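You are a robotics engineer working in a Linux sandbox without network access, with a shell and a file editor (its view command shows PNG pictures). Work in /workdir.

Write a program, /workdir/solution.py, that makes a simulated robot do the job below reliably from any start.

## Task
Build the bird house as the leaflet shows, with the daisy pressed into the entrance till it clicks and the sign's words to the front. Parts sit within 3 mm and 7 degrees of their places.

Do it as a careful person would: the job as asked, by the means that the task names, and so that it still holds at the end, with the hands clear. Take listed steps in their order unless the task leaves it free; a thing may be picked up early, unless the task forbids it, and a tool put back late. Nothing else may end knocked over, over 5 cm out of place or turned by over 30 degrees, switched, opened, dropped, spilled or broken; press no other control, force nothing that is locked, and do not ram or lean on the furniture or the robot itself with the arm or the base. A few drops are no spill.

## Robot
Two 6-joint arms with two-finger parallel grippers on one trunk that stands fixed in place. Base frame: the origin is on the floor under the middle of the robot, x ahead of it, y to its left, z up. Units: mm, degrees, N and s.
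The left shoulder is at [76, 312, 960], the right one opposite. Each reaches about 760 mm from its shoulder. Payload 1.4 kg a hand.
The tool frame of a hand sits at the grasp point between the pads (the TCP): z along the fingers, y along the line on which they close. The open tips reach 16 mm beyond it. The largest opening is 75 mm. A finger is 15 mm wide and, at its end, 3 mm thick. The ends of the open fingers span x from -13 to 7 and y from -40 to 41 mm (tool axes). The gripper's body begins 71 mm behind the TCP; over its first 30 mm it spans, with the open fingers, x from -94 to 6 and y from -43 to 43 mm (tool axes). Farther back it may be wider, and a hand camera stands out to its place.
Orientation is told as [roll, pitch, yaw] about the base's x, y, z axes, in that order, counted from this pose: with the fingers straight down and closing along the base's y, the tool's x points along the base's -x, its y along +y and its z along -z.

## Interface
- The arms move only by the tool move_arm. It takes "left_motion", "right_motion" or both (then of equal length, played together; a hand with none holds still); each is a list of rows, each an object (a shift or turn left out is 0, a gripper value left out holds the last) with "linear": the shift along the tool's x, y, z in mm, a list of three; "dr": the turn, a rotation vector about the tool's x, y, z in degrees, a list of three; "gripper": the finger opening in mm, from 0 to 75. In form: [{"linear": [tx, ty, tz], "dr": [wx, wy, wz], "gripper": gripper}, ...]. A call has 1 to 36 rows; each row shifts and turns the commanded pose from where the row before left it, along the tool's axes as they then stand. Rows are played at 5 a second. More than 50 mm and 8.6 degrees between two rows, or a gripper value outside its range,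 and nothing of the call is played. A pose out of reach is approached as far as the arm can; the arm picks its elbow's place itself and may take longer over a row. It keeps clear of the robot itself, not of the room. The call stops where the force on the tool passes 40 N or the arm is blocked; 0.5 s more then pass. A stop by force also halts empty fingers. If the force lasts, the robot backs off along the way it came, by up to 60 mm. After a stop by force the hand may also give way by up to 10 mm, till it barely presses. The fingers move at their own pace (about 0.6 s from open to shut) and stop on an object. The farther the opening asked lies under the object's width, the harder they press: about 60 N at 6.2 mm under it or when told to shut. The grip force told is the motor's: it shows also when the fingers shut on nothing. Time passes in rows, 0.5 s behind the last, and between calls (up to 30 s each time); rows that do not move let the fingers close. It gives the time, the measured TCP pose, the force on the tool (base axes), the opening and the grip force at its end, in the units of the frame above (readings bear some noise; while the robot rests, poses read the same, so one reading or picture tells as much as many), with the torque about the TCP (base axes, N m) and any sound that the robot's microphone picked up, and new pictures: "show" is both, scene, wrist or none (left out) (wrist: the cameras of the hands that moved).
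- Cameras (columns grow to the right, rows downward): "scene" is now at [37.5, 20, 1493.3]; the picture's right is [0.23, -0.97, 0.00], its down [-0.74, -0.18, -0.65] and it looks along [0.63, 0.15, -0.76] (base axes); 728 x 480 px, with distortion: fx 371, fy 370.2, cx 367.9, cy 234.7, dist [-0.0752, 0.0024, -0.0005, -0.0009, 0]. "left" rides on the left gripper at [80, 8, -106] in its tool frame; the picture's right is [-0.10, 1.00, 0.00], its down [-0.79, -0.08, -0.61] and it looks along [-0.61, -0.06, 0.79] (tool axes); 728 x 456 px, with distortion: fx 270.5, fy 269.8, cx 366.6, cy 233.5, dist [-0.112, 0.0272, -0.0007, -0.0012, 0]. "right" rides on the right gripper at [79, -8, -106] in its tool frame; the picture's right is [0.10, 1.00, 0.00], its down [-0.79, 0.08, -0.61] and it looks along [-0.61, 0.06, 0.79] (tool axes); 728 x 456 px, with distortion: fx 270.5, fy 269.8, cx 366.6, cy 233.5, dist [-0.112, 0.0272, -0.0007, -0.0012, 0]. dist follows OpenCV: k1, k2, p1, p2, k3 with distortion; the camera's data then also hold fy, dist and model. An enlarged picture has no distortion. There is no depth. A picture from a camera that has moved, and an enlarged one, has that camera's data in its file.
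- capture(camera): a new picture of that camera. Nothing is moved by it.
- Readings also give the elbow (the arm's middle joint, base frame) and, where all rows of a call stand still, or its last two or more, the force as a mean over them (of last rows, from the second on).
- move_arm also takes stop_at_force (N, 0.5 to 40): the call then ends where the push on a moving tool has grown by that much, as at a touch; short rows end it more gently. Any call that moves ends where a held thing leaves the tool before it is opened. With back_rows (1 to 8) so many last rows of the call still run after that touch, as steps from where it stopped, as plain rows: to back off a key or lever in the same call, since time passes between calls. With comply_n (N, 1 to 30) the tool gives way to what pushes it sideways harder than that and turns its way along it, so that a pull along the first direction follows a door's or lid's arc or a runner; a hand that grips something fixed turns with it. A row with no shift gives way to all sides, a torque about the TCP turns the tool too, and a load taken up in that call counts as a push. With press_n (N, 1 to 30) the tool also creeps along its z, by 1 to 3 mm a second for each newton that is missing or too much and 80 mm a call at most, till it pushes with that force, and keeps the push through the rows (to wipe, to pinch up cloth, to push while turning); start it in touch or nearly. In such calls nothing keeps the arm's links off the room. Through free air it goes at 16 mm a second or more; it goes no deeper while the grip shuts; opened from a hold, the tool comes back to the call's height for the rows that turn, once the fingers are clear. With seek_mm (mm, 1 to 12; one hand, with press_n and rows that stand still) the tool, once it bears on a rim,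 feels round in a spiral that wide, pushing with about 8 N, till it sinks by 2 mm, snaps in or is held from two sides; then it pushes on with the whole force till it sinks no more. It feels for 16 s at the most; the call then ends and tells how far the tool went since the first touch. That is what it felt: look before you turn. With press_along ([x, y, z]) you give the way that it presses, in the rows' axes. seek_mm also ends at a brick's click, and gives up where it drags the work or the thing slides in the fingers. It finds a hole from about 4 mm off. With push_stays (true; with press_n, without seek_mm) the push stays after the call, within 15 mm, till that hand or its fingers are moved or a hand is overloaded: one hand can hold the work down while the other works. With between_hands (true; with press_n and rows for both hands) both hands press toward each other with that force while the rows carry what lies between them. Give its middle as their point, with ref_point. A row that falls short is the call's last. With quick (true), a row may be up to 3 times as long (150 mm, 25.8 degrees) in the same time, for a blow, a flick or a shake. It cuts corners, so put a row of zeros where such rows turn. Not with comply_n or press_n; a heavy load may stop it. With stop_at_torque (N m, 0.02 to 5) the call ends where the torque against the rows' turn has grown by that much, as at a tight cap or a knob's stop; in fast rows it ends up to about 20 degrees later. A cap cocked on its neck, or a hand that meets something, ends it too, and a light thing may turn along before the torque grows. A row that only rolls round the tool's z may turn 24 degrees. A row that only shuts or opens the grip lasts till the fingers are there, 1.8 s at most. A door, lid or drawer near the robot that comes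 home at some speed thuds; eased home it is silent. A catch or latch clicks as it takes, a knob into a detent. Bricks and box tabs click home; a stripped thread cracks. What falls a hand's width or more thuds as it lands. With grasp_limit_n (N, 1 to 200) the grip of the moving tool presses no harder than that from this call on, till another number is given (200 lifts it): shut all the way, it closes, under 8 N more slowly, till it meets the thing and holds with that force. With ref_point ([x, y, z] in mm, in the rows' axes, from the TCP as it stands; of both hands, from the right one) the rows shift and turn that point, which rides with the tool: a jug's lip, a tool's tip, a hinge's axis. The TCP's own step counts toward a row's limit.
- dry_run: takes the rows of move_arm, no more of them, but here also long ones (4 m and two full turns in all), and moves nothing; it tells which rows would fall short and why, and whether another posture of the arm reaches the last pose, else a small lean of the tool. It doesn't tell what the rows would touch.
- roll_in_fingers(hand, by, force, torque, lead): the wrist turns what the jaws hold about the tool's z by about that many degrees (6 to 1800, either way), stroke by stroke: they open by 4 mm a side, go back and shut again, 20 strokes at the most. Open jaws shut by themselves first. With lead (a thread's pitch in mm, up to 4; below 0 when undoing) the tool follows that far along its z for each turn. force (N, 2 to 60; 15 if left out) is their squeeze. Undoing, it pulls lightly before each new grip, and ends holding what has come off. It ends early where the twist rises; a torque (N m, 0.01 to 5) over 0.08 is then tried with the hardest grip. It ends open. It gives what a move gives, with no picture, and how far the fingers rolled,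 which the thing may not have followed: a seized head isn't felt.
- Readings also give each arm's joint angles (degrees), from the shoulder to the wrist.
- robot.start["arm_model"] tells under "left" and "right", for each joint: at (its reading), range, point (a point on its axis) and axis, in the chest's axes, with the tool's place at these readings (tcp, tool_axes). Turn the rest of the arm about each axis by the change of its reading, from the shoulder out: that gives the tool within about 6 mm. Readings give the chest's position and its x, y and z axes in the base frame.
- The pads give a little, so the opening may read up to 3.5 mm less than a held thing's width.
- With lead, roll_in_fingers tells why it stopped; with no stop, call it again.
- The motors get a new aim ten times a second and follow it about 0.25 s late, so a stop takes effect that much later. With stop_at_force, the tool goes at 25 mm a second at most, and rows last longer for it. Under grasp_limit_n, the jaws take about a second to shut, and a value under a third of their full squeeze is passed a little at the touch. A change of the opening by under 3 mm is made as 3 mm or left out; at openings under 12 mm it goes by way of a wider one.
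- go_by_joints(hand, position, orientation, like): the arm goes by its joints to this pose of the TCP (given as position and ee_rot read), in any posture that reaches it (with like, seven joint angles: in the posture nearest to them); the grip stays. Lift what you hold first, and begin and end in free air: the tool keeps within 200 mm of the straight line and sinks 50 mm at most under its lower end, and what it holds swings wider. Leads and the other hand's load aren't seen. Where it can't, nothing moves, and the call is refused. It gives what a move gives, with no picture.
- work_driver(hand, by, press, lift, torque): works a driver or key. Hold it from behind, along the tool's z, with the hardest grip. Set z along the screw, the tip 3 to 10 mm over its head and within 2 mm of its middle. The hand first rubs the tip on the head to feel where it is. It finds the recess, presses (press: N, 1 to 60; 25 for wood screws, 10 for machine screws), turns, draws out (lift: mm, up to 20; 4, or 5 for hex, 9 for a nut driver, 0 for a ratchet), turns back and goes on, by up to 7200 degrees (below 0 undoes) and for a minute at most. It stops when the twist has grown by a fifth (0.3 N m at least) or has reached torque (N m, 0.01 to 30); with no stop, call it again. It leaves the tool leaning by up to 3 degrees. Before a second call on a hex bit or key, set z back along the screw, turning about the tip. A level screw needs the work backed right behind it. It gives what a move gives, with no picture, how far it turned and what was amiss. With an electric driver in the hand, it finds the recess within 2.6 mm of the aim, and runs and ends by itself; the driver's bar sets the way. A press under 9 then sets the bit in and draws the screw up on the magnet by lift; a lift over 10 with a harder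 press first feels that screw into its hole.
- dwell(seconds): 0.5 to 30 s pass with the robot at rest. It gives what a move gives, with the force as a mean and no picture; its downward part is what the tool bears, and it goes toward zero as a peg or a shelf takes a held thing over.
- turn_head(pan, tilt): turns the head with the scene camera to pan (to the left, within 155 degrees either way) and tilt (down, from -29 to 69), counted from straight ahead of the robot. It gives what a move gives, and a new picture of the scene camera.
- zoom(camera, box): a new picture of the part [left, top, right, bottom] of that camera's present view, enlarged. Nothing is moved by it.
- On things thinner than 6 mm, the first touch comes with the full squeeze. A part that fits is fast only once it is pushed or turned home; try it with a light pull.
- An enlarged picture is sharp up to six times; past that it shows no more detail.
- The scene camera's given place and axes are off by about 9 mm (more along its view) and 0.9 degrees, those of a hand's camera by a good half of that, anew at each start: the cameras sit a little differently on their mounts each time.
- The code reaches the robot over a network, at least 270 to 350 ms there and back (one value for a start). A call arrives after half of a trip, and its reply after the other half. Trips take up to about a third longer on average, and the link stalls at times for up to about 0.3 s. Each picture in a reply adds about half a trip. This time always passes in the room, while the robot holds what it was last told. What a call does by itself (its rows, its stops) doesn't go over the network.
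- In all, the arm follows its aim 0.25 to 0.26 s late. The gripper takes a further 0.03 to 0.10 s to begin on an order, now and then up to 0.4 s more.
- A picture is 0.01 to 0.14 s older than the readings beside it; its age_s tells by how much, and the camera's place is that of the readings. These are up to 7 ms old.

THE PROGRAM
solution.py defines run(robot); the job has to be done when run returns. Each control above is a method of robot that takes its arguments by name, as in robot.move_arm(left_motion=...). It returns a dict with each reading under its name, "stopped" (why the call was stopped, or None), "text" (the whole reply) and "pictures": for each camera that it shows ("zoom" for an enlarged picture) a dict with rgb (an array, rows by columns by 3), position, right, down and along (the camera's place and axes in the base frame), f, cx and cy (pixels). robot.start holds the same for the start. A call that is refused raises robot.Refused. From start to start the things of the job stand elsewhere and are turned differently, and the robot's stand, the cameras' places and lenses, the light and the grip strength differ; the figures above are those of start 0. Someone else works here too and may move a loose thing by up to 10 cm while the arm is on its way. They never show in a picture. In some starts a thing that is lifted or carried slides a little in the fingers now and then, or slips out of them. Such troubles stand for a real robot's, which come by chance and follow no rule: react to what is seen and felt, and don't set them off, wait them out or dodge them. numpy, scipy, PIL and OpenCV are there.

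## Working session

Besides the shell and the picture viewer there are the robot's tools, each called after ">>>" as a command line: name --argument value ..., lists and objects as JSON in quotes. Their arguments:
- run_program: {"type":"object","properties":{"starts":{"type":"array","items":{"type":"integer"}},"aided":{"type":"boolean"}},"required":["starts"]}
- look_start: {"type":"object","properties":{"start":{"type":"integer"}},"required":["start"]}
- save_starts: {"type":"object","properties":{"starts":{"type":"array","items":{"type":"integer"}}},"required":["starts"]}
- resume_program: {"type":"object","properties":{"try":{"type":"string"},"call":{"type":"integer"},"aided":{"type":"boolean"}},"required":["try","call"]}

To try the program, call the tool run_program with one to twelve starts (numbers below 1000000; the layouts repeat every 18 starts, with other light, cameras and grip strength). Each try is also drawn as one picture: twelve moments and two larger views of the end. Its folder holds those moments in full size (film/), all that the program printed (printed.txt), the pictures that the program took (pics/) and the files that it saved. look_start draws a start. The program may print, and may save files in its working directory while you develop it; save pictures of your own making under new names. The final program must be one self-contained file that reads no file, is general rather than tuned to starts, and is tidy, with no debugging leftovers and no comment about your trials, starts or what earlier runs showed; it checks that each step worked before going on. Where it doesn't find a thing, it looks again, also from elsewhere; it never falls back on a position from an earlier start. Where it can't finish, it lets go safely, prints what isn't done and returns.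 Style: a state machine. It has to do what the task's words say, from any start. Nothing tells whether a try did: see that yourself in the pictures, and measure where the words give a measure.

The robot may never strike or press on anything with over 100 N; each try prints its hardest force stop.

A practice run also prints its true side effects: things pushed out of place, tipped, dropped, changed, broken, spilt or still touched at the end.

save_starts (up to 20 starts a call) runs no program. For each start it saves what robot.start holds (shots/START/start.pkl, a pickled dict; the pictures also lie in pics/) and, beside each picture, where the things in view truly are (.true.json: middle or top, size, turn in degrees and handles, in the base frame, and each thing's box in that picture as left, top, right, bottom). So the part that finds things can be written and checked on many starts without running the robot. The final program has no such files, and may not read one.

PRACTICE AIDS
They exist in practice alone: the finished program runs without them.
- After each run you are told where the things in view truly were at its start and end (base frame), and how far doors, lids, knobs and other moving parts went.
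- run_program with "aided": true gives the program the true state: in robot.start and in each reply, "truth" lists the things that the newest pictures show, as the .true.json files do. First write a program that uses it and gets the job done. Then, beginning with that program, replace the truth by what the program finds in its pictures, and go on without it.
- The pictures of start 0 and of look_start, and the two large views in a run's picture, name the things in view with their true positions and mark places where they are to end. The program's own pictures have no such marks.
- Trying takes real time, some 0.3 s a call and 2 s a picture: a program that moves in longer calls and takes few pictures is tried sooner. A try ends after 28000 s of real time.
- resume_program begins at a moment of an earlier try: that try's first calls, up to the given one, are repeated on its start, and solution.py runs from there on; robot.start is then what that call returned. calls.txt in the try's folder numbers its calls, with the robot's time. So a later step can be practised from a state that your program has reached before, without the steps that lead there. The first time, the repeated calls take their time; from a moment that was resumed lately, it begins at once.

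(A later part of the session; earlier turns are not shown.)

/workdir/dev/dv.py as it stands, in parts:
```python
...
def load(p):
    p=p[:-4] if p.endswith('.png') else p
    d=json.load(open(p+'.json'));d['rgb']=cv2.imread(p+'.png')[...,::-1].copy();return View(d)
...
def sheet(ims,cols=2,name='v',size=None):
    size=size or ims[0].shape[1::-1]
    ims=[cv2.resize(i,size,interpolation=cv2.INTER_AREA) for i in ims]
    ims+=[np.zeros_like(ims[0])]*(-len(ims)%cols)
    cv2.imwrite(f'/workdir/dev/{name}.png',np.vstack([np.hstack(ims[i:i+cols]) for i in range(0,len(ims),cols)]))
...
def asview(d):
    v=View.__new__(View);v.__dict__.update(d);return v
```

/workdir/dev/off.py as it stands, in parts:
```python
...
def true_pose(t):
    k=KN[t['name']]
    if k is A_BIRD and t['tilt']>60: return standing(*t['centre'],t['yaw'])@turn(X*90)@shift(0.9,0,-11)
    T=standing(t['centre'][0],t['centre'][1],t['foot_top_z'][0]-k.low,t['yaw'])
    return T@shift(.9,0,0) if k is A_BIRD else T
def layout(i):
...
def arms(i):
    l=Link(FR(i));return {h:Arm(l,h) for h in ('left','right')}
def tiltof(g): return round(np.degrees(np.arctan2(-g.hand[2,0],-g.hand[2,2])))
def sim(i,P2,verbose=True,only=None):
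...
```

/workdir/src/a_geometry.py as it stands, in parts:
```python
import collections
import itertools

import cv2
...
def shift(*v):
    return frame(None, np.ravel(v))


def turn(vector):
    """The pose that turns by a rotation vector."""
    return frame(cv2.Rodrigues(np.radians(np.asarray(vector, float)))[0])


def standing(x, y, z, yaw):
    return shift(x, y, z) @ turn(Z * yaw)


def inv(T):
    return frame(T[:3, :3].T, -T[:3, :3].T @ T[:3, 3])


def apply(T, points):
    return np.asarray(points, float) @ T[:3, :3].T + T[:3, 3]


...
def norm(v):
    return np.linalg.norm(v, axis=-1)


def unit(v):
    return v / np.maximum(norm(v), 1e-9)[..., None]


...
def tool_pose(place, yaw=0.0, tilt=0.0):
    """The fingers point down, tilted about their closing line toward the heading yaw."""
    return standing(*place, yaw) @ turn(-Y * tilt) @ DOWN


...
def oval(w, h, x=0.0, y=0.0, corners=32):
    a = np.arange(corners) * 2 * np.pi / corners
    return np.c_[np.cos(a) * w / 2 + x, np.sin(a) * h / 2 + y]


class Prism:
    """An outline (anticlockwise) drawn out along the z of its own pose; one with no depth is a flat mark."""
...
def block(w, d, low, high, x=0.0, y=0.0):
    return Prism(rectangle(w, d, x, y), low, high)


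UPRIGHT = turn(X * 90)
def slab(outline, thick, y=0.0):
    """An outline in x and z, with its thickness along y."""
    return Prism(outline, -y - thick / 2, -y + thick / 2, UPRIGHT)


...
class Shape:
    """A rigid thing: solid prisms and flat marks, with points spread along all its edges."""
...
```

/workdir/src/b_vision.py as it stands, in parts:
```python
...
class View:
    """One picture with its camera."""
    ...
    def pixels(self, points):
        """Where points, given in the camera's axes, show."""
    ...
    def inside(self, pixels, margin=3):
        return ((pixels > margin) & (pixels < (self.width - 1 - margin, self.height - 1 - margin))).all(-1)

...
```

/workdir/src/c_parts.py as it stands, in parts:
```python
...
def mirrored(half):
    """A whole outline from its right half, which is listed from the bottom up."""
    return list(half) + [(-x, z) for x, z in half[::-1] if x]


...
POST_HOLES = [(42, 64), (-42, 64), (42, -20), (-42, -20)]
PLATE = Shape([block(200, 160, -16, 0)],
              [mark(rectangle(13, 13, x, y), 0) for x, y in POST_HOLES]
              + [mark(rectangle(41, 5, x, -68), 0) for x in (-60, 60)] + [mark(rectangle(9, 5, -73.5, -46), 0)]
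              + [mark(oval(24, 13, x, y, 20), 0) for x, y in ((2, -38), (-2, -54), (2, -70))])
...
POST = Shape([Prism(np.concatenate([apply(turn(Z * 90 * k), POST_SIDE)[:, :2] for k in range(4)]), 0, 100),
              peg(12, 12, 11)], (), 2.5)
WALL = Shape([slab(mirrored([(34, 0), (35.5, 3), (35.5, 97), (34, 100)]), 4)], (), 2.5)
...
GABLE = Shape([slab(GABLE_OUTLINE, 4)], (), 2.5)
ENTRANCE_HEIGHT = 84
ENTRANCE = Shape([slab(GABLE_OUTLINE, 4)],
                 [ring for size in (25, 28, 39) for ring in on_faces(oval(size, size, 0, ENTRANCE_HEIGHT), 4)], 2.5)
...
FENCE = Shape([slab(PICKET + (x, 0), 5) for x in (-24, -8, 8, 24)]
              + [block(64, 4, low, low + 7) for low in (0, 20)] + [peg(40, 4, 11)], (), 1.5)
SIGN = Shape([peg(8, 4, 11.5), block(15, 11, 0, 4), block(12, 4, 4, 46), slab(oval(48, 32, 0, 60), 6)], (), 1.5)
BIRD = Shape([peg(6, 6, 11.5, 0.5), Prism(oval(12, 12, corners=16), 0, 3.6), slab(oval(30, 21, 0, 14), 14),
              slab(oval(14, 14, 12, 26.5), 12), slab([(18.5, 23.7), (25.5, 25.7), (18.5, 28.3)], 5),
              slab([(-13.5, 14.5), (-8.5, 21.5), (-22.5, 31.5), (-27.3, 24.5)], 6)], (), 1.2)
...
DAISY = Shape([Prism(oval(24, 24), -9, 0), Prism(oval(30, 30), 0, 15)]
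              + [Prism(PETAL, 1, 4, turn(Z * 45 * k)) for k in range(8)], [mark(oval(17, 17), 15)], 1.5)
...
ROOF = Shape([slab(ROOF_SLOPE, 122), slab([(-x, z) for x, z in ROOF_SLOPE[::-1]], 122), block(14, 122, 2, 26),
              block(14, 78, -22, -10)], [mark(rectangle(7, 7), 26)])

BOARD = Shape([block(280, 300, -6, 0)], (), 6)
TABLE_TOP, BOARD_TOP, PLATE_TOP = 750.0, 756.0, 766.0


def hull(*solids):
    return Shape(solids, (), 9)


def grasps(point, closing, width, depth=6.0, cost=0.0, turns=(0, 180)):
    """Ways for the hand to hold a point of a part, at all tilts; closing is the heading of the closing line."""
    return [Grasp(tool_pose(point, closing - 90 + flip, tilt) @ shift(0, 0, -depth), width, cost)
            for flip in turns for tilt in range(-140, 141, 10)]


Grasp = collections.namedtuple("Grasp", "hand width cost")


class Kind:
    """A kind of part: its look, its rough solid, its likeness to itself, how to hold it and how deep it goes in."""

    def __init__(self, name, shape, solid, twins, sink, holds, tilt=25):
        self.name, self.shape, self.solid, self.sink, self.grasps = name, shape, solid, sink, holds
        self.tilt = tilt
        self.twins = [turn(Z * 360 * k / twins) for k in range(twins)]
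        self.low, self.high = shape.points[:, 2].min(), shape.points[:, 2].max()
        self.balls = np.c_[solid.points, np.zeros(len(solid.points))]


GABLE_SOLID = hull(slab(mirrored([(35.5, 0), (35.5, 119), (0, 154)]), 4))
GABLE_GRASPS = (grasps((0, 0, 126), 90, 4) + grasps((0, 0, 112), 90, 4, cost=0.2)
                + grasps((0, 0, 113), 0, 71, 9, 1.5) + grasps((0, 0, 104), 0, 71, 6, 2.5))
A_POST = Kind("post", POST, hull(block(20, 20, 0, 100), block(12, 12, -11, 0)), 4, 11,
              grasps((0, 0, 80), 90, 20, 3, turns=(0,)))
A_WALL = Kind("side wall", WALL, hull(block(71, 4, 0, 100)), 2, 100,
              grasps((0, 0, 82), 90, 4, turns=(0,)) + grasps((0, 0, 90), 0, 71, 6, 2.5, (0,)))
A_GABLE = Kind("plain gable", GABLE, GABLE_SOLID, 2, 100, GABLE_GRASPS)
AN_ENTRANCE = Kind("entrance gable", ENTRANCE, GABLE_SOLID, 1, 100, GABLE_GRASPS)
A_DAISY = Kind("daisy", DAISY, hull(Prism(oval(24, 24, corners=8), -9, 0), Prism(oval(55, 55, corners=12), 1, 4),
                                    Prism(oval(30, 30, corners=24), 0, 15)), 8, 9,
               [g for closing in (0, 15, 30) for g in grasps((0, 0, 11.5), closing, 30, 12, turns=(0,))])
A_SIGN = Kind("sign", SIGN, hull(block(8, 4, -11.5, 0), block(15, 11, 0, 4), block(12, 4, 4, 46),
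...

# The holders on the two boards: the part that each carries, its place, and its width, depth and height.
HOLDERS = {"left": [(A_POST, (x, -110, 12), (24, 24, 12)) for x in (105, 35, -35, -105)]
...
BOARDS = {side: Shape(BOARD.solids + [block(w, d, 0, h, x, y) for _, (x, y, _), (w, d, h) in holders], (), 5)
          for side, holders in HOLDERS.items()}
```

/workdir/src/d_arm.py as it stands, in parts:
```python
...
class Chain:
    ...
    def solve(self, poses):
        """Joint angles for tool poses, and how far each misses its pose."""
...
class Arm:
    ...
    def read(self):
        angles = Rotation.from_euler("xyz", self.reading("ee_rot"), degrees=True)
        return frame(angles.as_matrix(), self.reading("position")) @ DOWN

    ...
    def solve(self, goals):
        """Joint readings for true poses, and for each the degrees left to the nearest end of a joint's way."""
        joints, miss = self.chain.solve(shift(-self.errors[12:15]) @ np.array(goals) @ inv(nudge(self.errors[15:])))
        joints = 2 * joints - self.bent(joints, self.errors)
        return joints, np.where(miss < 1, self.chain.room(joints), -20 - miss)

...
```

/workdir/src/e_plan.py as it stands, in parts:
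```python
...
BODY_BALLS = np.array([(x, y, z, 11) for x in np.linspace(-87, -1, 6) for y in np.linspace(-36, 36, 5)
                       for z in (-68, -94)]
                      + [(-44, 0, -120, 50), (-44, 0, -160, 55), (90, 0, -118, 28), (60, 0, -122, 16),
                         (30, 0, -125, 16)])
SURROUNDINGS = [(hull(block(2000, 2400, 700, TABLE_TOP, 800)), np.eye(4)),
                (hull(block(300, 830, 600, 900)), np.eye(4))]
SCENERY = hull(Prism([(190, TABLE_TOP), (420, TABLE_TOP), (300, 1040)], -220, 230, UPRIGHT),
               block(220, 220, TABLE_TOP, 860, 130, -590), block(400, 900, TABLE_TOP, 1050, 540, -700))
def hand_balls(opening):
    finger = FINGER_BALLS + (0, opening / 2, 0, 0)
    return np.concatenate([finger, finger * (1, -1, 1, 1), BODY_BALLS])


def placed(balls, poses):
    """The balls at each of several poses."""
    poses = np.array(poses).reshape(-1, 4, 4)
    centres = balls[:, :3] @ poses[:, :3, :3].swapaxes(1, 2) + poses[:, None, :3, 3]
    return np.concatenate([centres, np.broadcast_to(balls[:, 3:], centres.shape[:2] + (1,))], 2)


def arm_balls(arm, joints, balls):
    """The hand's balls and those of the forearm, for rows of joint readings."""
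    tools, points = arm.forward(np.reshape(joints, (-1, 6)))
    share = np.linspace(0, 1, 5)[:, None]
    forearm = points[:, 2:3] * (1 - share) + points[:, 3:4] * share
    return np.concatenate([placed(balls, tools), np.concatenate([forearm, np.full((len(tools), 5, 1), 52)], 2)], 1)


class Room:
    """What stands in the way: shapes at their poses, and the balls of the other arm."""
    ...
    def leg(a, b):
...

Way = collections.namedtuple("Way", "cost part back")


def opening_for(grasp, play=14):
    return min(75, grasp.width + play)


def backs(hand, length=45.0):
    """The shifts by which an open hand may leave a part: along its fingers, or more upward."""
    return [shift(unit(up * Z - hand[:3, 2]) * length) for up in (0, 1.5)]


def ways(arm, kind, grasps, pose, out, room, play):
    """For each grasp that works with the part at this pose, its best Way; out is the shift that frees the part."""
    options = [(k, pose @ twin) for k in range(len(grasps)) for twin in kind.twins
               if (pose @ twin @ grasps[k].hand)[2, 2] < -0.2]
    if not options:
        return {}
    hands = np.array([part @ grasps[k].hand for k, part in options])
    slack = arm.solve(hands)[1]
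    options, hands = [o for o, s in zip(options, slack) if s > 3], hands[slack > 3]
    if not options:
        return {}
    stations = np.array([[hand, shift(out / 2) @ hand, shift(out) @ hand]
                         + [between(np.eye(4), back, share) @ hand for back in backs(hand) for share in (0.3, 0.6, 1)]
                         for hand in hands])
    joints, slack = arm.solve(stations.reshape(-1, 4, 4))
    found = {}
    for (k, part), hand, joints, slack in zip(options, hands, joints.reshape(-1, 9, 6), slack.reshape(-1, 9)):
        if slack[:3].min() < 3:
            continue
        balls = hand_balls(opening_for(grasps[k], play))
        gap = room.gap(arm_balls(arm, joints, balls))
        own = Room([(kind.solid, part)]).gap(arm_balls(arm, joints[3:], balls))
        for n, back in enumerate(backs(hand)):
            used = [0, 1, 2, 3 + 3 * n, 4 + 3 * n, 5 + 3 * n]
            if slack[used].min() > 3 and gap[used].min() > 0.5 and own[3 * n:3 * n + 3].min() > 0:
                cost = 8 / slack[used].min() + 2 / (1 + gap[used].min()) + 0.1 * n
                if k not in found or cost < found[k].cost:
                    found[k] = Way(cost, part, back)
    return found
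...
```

View /workdir/dev/v.png

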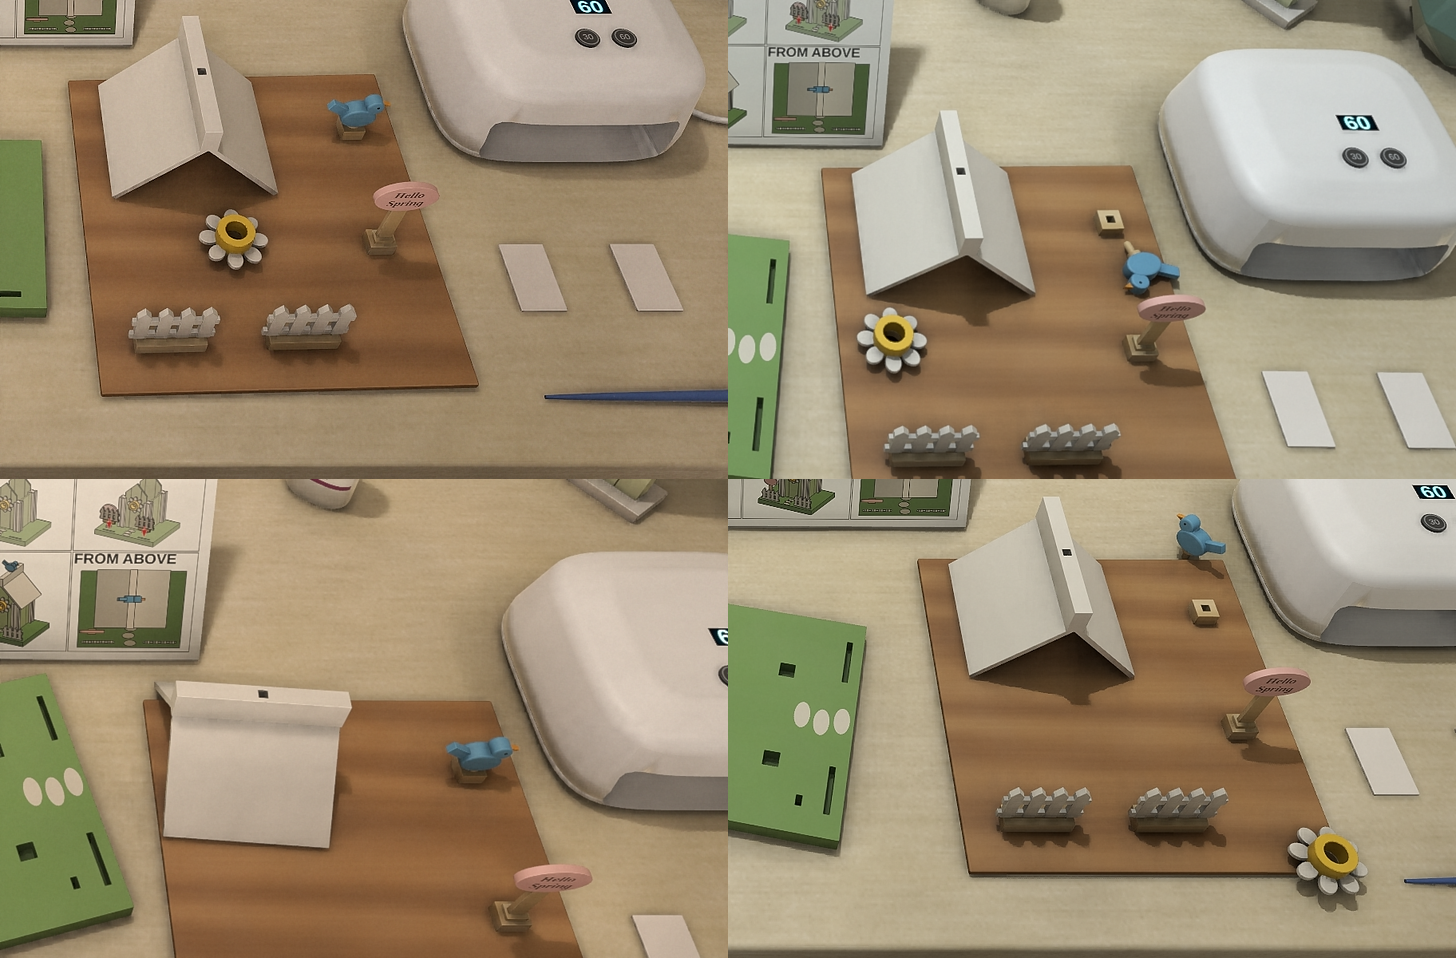

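```bash
cd /workdir; python - <<'E'
s=open('src/c_parts.py').read()
head=s[:s.index('BOARD = Shape(')]
tail='''BOARD = Shape([block(280, 300, -6, 0)], (), 6)
TABLE_TOP, BOARD_TOP, PLATE_TOP = 750.0, 756.0, 766.0

# Colours, as the two contrasts of View.tones less those of the table.
LAWN, BROWN, GREEN, WHITE = (0.47, 0.17), (-0.39, 0.32), (0.2, 0.14), (0.03, -0.09)
PINK, BLUE, YELLOW = (-0.3, 0.0), (0.6, -0.5), (-0.22, 0.8)

Grasp = collections.namedtuple("Grasp", "hand width tilt cost")


def grasps(point, closing, width, depth=6.0, cost=0.0, turns=(0, 180)):
    """Ways for the hand to hold a point of a part, at many tilts; closing is the heading of the closing line."""
    return [Grasp(tool_pose(point, closing - 90 + flip, tilt) @ shift(0, 0, -depth), width, tilt, cost)
            for flip in turns for tilt in range(-120, 121, 10)]


def tip_grasps(point, width, thick, cost, turns=(0, 180)):
    """Ways to hold a part across its width with the fingers' corners alone, as it lies on one of its faces."""
    found = []
    for flip, side, slant in itertools.product(turns, (-1, 1), range(-50, 51, 10)):
        tilt = side * (90 - slant)
        corner = (side * np.clip(slant / 3, -6, 6), 0, 16)
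        found.append(Grasp(tool_pose(point, flip - 90, tilt) @ shift(0, 0, 0), width, tilt, cost))
        low = apply(standing(*point, flip - 90), (side * (thick / 2 - 1.7), 0, 0))
        found[-1].hand[:3, 3] += low - apply(found[-1].hand, corner)
    return found


def hull(*solids):
    return Shape(solids, (), 9)


def lying(height, middle, sides=(90, -90)):
    """A part's poses on its faces, about the point of the table under its middle."""
    return [shift(0, 0, height) @ turn(X * side) @ shift(0, 0, -middle) for side in sides]


class Kind:
    """A kind of part.

    shape, solid: its look and its rough solid. twins: in how many turns about its z it is the same.
    rests: its poses on a flat top. mouth: its points that first meet its place, sink mm before it is home.
    slack: how far these may be off in x and y. wobble: how far it may sit off its place (mm and degrees).
    tilt: the hand's tilt that suits it best.
    """

    def __init__(self, name, shape, solid, colour, twins, rests, mouth, sink, slack, wobble, holds, tilt=25):
        self.name, self.shape, self.solid, self.colour, self.rests = name, shape, solid, colour, rests
        self.mouth, self.sink, self.slack, self.wobble = np.array(mouth, float), sink, np.array(slack), wobble
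        self.twins = [turn(Z * 360 * k / twins) for k in range(twins)]
        self.grasps = sorted((g._replace(cost=g.cost + (abs(g.tilt - tilt) / 30) ** 1.5) for g in holds),
                             key=lambda g: g.cost)
        self.balls = np.c_[solid.points, np.zeros(len(solid.points))]


PEG_WOBBLE, PANEL_WOBBLE = (0.5, 0.5, 0.5, 1, 1, 3), (0.8, 0.6, 0.5, 1, 0.8, 1)
PANEL_MOUTH = [(-34, 0, 0), (34, 0, 0)]
GABLE_SOLID = hull(slab(mirrored([(35.5, 0), (35.5, 119), (0, 154)]), 4))


def gable_grasps(turns):
    return (grasps((0, 0, 126), 90, 4, turns=turns) + grasps((0, 0, 112), 90, 4, 6, 0.2, turns)
            + grasps((0, 0, 112), 0, 71, 9, 1.5, turns) + tip_grasps((0, 0, 112), 71, 4, 4, turns))


A_POST = Kind("post", POST, hull(block(20, 20, 0, 100), block(12, 12, -11, 0)), WHITE, 4,
              lying(10, 50, (90,)) + [shift(0, 0, 11)], [(0, 0, -11)], 11, (0.5, 0.5), PEG_WOBBLE,
              grasps((0, 0, 80), 90, 20, 3, turns=(0,)) + grasps((0, 0, 80), 90, 20, 11, 2, (0,)))
A_WALL = Kind("side wall", WALL, hull(block(71, 4, 0, 100)), GREEN, 2,
              lying(2, 50, (90,)), PANEL_MOUTH, 100, (1.3, 0.45), PANEL_WOBBLE,
              grasps((0, 0, 82), 90, 4, turns=(0,)) + grasps((0, 0, 89), 90, 4, 6, 0.4, (0,))
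              + grasps((-12, 0, 87), 90, 4, 6, 0.8) + tip_grasps((0, 0, 85), 71, 4, 4, (0,)))
A_GABLE = Kind("plain gable", GABLE, GABLE_SOLID, GREEN, 2,
               lying(2, 70, (90,)), PANEL_MOUTH, 100, (1.3, 0.45), PANEL_WOBBLE, gable_grasps((0,)))
AN_ENTRANCE = Kind("entrance gable", ENTRANCE, GABLE_SOLID, GREEN, 1,
                   lying(2, 70), PANEL_MOUTH, 100, (1.3, 0.45), PANEL_WOBBLE, gable_grasps((0, 180)))
A_DAISY = Kind("daisy", DAISY, hull(Prism(oval(24, 24, corners=8), -9, 0), Prism(oval(55, 55, corners=12), 1, 4),
                                    Prism(oval(30, 30, corners=24), 0, 15)), YELLOW, 8,
               [shift(0, 0, 9), shift(0, 0, 15) @ turn(X * 180)], [(0, 0, -9)], 9, (0.5, 0.5), PEG_WOBBLE,
               [g for closing in (0, 15, 30) for g in grasps((0, 0, 11.5), closing, 30, 12, turns=(0,))], 0)
A_SIGN = Kind("sign", SIGN, hull(block(8, 4, -11.5, 0), block(15, 11, 0, 4), block(12, 4, 4, 46),
                                 slab(oval(48, 32, 0, 60, 12), 6)), PINK, 1,
              lying(4.3, 35), [(0, 0, -11.5)], 11.5, (0.7, 0.4), PEG_WOBBLE,
              grasps((0, 0, 60), 90, 6) + grasps((0, 0, 60), 0, 48, 5, 0.5) + tip_grasps((0, 0, 60), 48, 6, 4))
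A_FENCE = Kind("fence", FENCE, hull(block(64, 5, 0, 27), block(58, 5, 27, 40), block(40, 4, -11, 0)), WHITE, 2,
               lying(2.5, 15, (90,)), [(-19, 0, -11), (19, 0, -11)], 11, (0.7, 0.4), (0.5, 0.5, 0.5, 2, 0.5, 1),
               grasps((0, 0, 24), 90, 5, turns=(0,)) + grasps((0, 0, 22), 0, 64, 5, 0.6, (0,))
               + [g for x in (12, 22) for g in grasps((x, 0, 26), 90, 5, 8, x / 40)]
               + tip_grasps((0, 0, 23.5), 64, 5, 4, (0,)))
A_ROOF = Kind("roof", ROOF, hull(*ROOF.solids), WHITE, 2,
              [shift(0, 0, 66)], [(0, -39, -22), (0, 39, -22)], 22, (2.0, 0.7), (1, 1, 1, 1.5, 2, 1.5),
              grasps((0, 0, 13), 0, 14, 11, turns=(0,)))
A_BIRD = Kind("bird", BIRD, hull(block(6, 6, -11.5, 0), block(12, 12, 0, 4), slab(oval(30, 21, 0, 14, 8), 14),
                                 block(14, 12, 20, 33.5, 12), block(52, 6, 22, 30, -1)), BLUE, 1,
              [shift(0, 0, 11.5)] + lying(7, 14), [(0, 0, -11.5)], 11.5, (0.5, 0.45), (0.5, 0.5, 0.5, 2, 2, 4),
              grasps((0, 0, 15), 90, 14, 8) + grasps((-0.9, 0, 25), 0, 52.8, 7, 1.0)
              + tip_grasps((-0.9, 0, 25), 52.8, 14, 2))

# The leaflet's steps: each part, its place on the plate, and the earlier steps whose parts guide it there.
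Step = collections.namedtuple("Step", "kind slot guides")
STEPS = [Step(A_POST, shift(x, y, 0), ()) for x, y in POST_HOLES] + [
    Step(A_WALL, standing(42, 22, 0, 90), (2, 0)), Step(A_WALL, standing(-42, 22, 0, 90), (3, 1)),
    Step(A_GABLE, shift(0, 64, 0), (1, 0)), Step(AN_ENTRANCE, shift(0, -20, 0), (3, 2)),
    Step(A_DAISY, shift(0, -22, ENTRANCE_HEIGHT) @ UPRIGHT, (7,)), Step(A_SIGN, shift(-73.5, -46, 0), ()),
    Step(A_FENCE, shift(-60, -68, 0), ()), Step(A_FENCE, shift(60, -68, 0), ()),
    Step(A_ROOF, shift(0, 22, 154), (7, 6)), Step(A_BIRD, shift(0, 22, 180), (12,))]

'''
old=s[s.index('# The holders on the two boards'):]
tail=tail.replace("found.append(Grasp(tool_pose(point, flip - 90, tilt) @ shift(0, 0, 0), width, tilt, cost))\n        low = apply(standing(*point, flip - 90), (side * (thick / 2 - 1.7), 0, 0))\n        found[-1].hand[:3, 3] += low - apply(found[-1].hand, corner)",
"low = apply(standing(*point, flip - 90), (side * (thick / 2 - 1.7), 0, 0))\n        found.append(Grasp(tool_pose(low, flip - 90, tilt) @ shift(-np.array(corner)), width, tilt, cost))")
open('src/c_parts.py','w').write(head+tail+old)

s=open('src/e_plan.py').read()
head=s[:s.index('Way = collections')]
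tail='''Way = collections.namedtuple("Way", "cost part back")
Plan = collections.namedtuple("Plan", "cost arm grasp pick place")
PICK_PLAY, PLACE_PLAY, RISE, HOVER = 14, 8, 35, 18


def opening_for(grasp, play):
    return min(75, grasp.width + play)


def backs(hand, length=45.0):
    """The shifts by which an open hand may leave a part: along its fingers, or more upward."""
    return [shift(unit(up * Z - hand[:3, 2]) * length) for up in (0, 1.5)]


@functools.cache
def usable_grasps(arm, kind):
    """The grasps at which the open hand is clear of the part itself and its camera sees the part's mouth."""
    own = Room([(kind.solid, np.eye(4))])
    return [g for g in kind.grasps if own.gap(placed(hand_balls(opening_for(g, PICK_PLAY)), g.hand))[0] > 0
            and arm.lens.inside(arm.lens.pixels(apply(inv(g.hand @ arm.mount), kind.mouth)), 14).all()]


def ways(arm, kind, chosen, pose, out, room, play):
    """For each chosen grasp that works with the part at this pose, its best Way. The shift out frees the part."""
    usable = usable_grasps(arm, kind)
    options = [(k, pose @ twin) for k in chosen for twin in kind.twins if (pose @ twin @ usable[k].hand)[2, 2] < 0.1]
    if not options:
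        return {}
    hands = np.array([part @ usable[k].hand for k, part in options])
    joints, slack = arm.solve(hands)
    clear = (slack > 3) & (room.gap(arm_balls(arm, joints, BODY_BALLS)) > 0.5)
    options, hands = list(itertools.compress(options, clear)), hands[clear]
    if not options:
        return {}
    stations = np.array([[hand, shift(out / 2) @ hand, shift(out) @ hand]
                         + [shift(back[:3, 3] * share) @ hand for back in backs(hand) for share in (0.3, 0.6, 1)]
                         for hand in hands])
    joints, slack = arm.solve(stations.reshape(-1, 4, 4))
    found = {}
    for (k, part), hand, joints, slack in zip(options, hands, joints.reshape(-1, 9, 6), slack.reshape(-1, 9)):
        if slack[:3].min() < 3:
            continue
        balls = arm_balls(arm, joints, hand_balls(opening_for(usable[k], play)))
        gap = room.gap(balls)
        gap[3:][Room([(kind.solid, part)]).gap(balls[3:]) <= 0] = 0
        for n, back in enumerate(backs(hand)):
            used = [0, 1, 2, 3 + 3 * n, 4 + 3 * n, 5 + 3 * n]
            if slack[used].min() > 3 and gap[used].min() > 0.5:
                cost = 8 / slack[used].min() + 4 / (1 + gap[used].min()) + n * (-0.5 if usable[k].width > 66 else 0.1)
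                if k not in found or cost < found[k].cost:
                    found[k] = Way(cost, part, back)
    return found


def way_out(kind, goal):
    return goal[:3, 2] * (kind.sink + HOVER)


def direct_plan(arms, kind, pose, out, goal, room):
    """The best way to take a part from its pose to its goal with one grasp; or None."""
    best = None
    for arm in arms:
        usable = usable_grasps(arm, kind)
        for first in range(0, len(usable), 16):
            if best and best.cost < usable[first].cost + 1:
                break
            picks = ways(arm, kind, range(len(usable))[first:first + 16], pose, out, room, PICK_PLAY)
            for k, place in ways(arm, kind, picks, goal, way_out(kind, goal), room, PLACE_PLAY).items():
                cost = usable[k].cost + picks[k].cost + place.cost
                if best is None or cost < best.cost:
                    best = Plan(cost, arm, usable[k], picks[k], place)
    return best


def detour_plan(arms, kind, pose, out, goal, stops, room):
    """The first leg of a way to the goal on which the part is put down and taken anew, once or twice; or None.

    The stops are pairs of a pose for the part and what it costs. Gives the plan and its stop.
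    """
    def all_ways(at, away, play):
        return {(arm, k): way for arm in arms for k, way in
                ways(arm, kind, range(len(usable_grasps(arm, kind))), at, away, room, play).items()}

    def best_leg(picks, places):
        legs = [Plan(usable_grasps(arm, kind)[k].cost + picks[arm, k].cost + places[arm, k].cost, arm,
                     usable_grasps(arm, kind)[k], picks[arm, k], places[arm, k]) for arm, k in picks.keys() & places]
        return min(legs, key=lambda leg: leg.cost, default=None)

    picks, places = all_ways(pose, out, PICK_PLAY), all_ways(goal, way_out(kind, goal), PLACE_PLAY)
    if not picks or not places:
        return None
    at_stops = [all_ways(stop, Z * RISE, PICK_PLAY) for stop, _ in stops]
    onward = [leg.cost + stop[1] if (leg := best_leg(found, places)) else np.inf for found, stop in zip(at_stops, stops)]
    if min(onward, default=np.inf) == np.inf or not any(best_leg(picks, f) for f, c in zip(at_stops, onward) if c < np.inf):
        onward = [stop[1] + min([leg.cost + cost for other, cost in zip(at_stops, onward)
                                 if cost < np.inf and (leg := best_leg(found, other))], default=np.inf)
                  for found, stop in zip(at_stops, stops)]
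    legs = [(leg._replace(cost=leg.cost + cost), stop[0]) for found, cost, stop in zip(at_stops, onward, stops)
            if cost < np.inf and (leg := best_leg(picks, found))]
    return min(legs, key=lambda leg: leg[0].cost, default=None)
'''
open('src/e_plan.py','w').write(head+tail)
s=open('src/a_geometry.py').read().replace('import collections\n','import collections\nimport functools\n');open('src/a_geometry.py','w').write(s)

s=open('dev/off.py').read()
s=s.replace("t['foot_top_z'][0]-k.low","t['foot_top_z'][0]-k.shape.points[:,2].min()")
s=s[:s.index('def tiltof')]+'''
def sim(i,P2,only=None):
    P,BL,BR,parts=layout(i);A=arms(i);mid=(BL[:3,3]+BR[:3,3])/2
    fixed=SURROUNDINGS+[(SCENERY,shift(mid[0],mid[1],0)),(BOARDS['left'],BL),(BOARDS['right'],BR),(PLATE,P2)];done=[];out=[]
    for k,slot,_ in STEPS:
        c=[n for n,(kk,_) in enumerate(parts) if kk is k]
        if not c: out.append((k.name,None));done.append((k.solid,P2@slot));continue
        c.sort(key=lambda n:abs(parts[n][1][1,3]))
        if only is None or k in only:
            pl=[]
            for n in c[:2]:
                room=Room(fixed+done+[(kk.solid,q) for m,(kk,q) in enumerate(parts) if m!=n])
                p=direct_plan(sorted(A.values(),key=lambda a:norm(a.shoulder-parts[n][1][:3,3])),k,parts[n][1],Z*RISE,P2@slot,room)
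                if p: pl.append((p.cost,n,p))
                if p and p.cost<3: break
            out.append((k.name,min(pl)[2] if pl else False));c=[min(pl)[1]] if pl else c
        parts.pop(c[0])
        done.append((k.solid,P2@slot))
    return out
def brief(out): return ' '.join(n[:3]+('?' if p is None else ' XX' if p is False else f':{p.arm.name[0].upper()}{p.grasp.width:.0f}/{p.grasp.tilt}({p.cost:.1f})') for n,p in out)
'''
open('dev/off.py','w').write(s)
E
cat > dev/t1.py <<'E'
exec(open('/workdir/dev/off.py').read())
for i in range(int(sys.argv[1]),18,2):
    t=time.time();P,BL,BR,parts=layout(i);mid=(BL[:3,3]+BR[:3,3])/2
    P2=standing(np.clip(430,mid[0]-70,mid[0]+80),mid[1],766,-90)
    o=sim(i,P2);print(i,mid[:2].round(),round(time.time()-t),'posts',max(p.cost if p else 99 for _,p in o[:4]).round(1),brief(o[4:]),flush=True)
E
export OMP_NUM_THREADS=1; (python dev/t1.py 0 > /tmp/a0 2>&1 &  python dev/t1.py 1 > /tmp/a1 2>&1; wait); cat /tmp/a0 /tmp/a1 | sort -n
```

```text
0 [485.  46.] 8 posts 0.9 sid:L4/30(1.4) sid:L4/30(1.0) pla:L71/30(2.8) ent:L71/30(2.6) dai:R30/-10(2.6) sig:R48/50(3.0) fen:R64/40(2.5) fen:R5/40(1.9) roo:R14/40(1.2) bir:R53/40(2.3)
1 [404.  55.] 10 posts 1.0 sid:L4/30(1.4) sid:L4/30(1.0) pla:L71/30(2.7) ent:L4/30(1.7) dai:R30/-10(1.8) sig:R48/50(3.3) fen XX fen:R5/30(2.1) roo:R14/40(1.2) bir XX
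2 [533. 101.] 7 posts 0.8 sid:L4/30(1.5) sid:L4/30(1.1) pla:L71/40(3.0) ent:L71/30(2.8) dai:R30/-10(1.9) sig:R48/50(3.2) fen:L64/40(2.6) fen:R5/40(1.6) roo:R14/50(1.8) bir XX
3 [340.  19.] 10 posts 1.0 sid:L4/30(1.4) sid:L4/30(1.0) pla:L71/30(2.8) ent:L4/30(1.2) dai:R30/-20(2.1) sig:R6/10(2.1) fen XX fen:R5/30(2.1) roo:R14/30(0.9) bir:R53/30(2.1)
4 [399.  21.] 10 posts 1.1 sid:L4/30(1.5) sid:L4/30(1.0) pla:L71/40(2.9) ent:L4/30(1.6) dai:R30/-10(1.7) sig:R6/10(2.7) fen XX fen:R5/30(2.3) roo:R14/30(1.0) bir:R53/40(2.3)
5 [443.  95.] 10 posts 0.9 sid:L4/20(1.3) sid:L4/30(1.0) pla:L71/30(2.7) ent:L71/30(2.5) dai:R30/-10(2.2) sig:L6/60(2.8) fen:R64/-30(7.4) fen:R5/40(1.5) roo:R14/50(1.6) bir:R53/50(2.8)
6 [348.  -3.] 10 posts 1.1 sid:L4/30(1.5) sid:L4/30(1.2) pla:L71/40(3.0) ent:L4/30(1.3) dai:R30/-20(2.1) sig:R6/10(2.4) fen XX fen:R5/30(3.0) roo:R14/30(0.9) bir:R53/30(2.0)
7 [493. -50.] 9 posts 1.0 sid:L4/40(2.5) sid:L4/30(1.2) pla:L71/50(3.3) ent:L71/40(3.0) dai:R30/-20(2.0) sig:R6/10(2.2) fen:R64/40(2.6) fen:R5/40(1.8) roo:R14/30(0.9) bir XX
8 [548.  57.] 7 posts 1.0 sid:L4/30(1.9) sid:L4/30(1.4) pla:L71/40(3.2) ent:L71/40(3.0) dai:R30/-10(1.7) sig:R48/50(3.0) fen:R64/40(2.5) fen:R5/40(1.9) roo:R14/50(1.6) bir XX
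9 [490.  -4.] 8 posts 1.0 sid:L4/30(1.6) sid:L4/30(1.3) pla:L71/40(3.0) ent:L71/30(2.8) dai:R30/-10(2.0) sig:R6/10(2.1) fen:R64/40(2.6) fen:R5/30(2.1) roo:R14/30(0.9) bir:R14/40(2.0)
10 [496.  59.] 8 posts 0.8 sid:L4/30(1.2) sid:L4/30(1.0) pla:L71/30(2.8) ent:L71/30(2.6) dai:R30/-10(2.2) sig:R48/50(3.0) fen:R64/40(2.5) fen:R5/40(1.9) roo:R14/40(1.2) bir:R53/40(2.7)
11 [535.  -8.] 9 posts 1.2 sid:L4/40(2.6) sid:L4/30(1.2) pla:L71/50(3.3) ent:L71/40(3.0) dai:R30/-10(2.0) sig:R48/50(2.9) fen:R64/40(2.5) fen:R64/40(2.1) roo:R14/40(1.2) bir XX
12 [339.  47.] 10 posts 1.1 sid:L4/30(1.4) sid:L4/30(1.0) pla:L71/30(2.6) ent:L4/30(1.4) dai:R30/-20(2.0) sig:L6/60(2.6) fen:R64/-40(13.5) fen:R5/30(2.0) roo:R14/30(1.1) bir:R14/40(2.0)
13 [386. -51.] 11 posts 1.2 sid:R4/30(1.2) sid:L4/30(1.5) pla:L71/50(3.3) ent:L4/30(1.5) dai:R30/-20(2.1) sig:R6/0(2.6) fen XX fen:R5/40(2.0) roo:R14/30(0.8) bir XX
14 [492.   5.] 8 posts 1.0 sid:L4/30(1.5) sid:L4/30(1.1) pla:L71/40(3.0) ent:L71/30(2.7) dai:R30/-10(1.7) sig:R6/10(2.1) fen:R64/40(2.5) fen:R5/30(2.1) roo:R14/30(1.0) bir:R14/40(2.1)
15 [405.  67.] 11 posts 1.0 sid:L4/30(1.4) sid:L4/30(1.0) pla:L71/30(2.7) ent:L4/30(1.8) dai:R30/-10(1.8) sig:R48/50(3.3) fen XX fen:R5/40(1.8) roo:R14/40(1.2) bir XX
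16 [387. -53.] 11 posts 1.2 sid:R4/30(1.2) sid:L4/30(1.4) pla:L71/50(3.3) ent:L4/30(1.6) dai:R30/-20(2.1) sig:R6/10(2.2) fen XX fen:R5/30(2.3) roo:R14/30(0.8) bir:R53/30(1.9)
17 [393.  17.] 8 posts 1.0 sid:L4/30(1.4) sid:L4/30(1.0) pla:L71/40(2.9) ent:L4/30(1.5) dai:R30/-10(1.7) sig:R6/10(2.9) fen XX fen:R5/30(2.1) roo:R14/30(0.9) bir:R14/40(2.1)
```

```bash
cd /workdir; cat > dev/t2.py <<'E'
exec(open('/workdir/dev/off.py').read())
L=pickle.load(open('/workdir/runs/006_start3/log.pkl','rb'))
ims=[asview(L[k][2]).rgb[...,::-1] for k in (12,13,14,15,29,30)]
sheet(ims,2)
E
python dev/t2.py; ls runs/005_start3/pics runs/004_start0/pics | head -70
```

```text
runs/004_start0/pics:
000_left.json
000_left.png
000_right.json
000_right.png
000_scene.json
000_scene.png
003_scene.json
003_scene.png
004_zoom.json
004_zoom.png
005_zoom.json
005_zoom.png
006_zoom.json
006_zoom.png
007_zoom.json
007_zoom.png
008_zoom.json
008_zoom.png
009_zoom.json
009_zoom.png
010_zoom.json
010_zoom.png
011_zoom.json
011_zoom.png
012_zoom.json
012_zoom.png
013_zoom.json
013_zoom.png
014_zoom.json
014_zoom.png
016_zoom.json
016_zoom.png
017_zoom.json
017_zoom.png
018_zoom.json
018_zoom.png
019_zoom.json
019_zoom.png
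021_left.json
021_left.png
023_left.json
023_left.png
024_left.json
024_left.png
026_left.json
026_left.png
027_left.json
027_left.png
029_left.json
029_left.png
030_left.json
030_left.png
032_left.json
032_left.png
033_left.json
033_left.png
034_left.json
034_left.png
036_left.json
036_left.png
037_left.json
037_left.png
039_left.json
039_left.png
040_left.json
040_left.png
041_left.json
041_left.png
043_left.json
```

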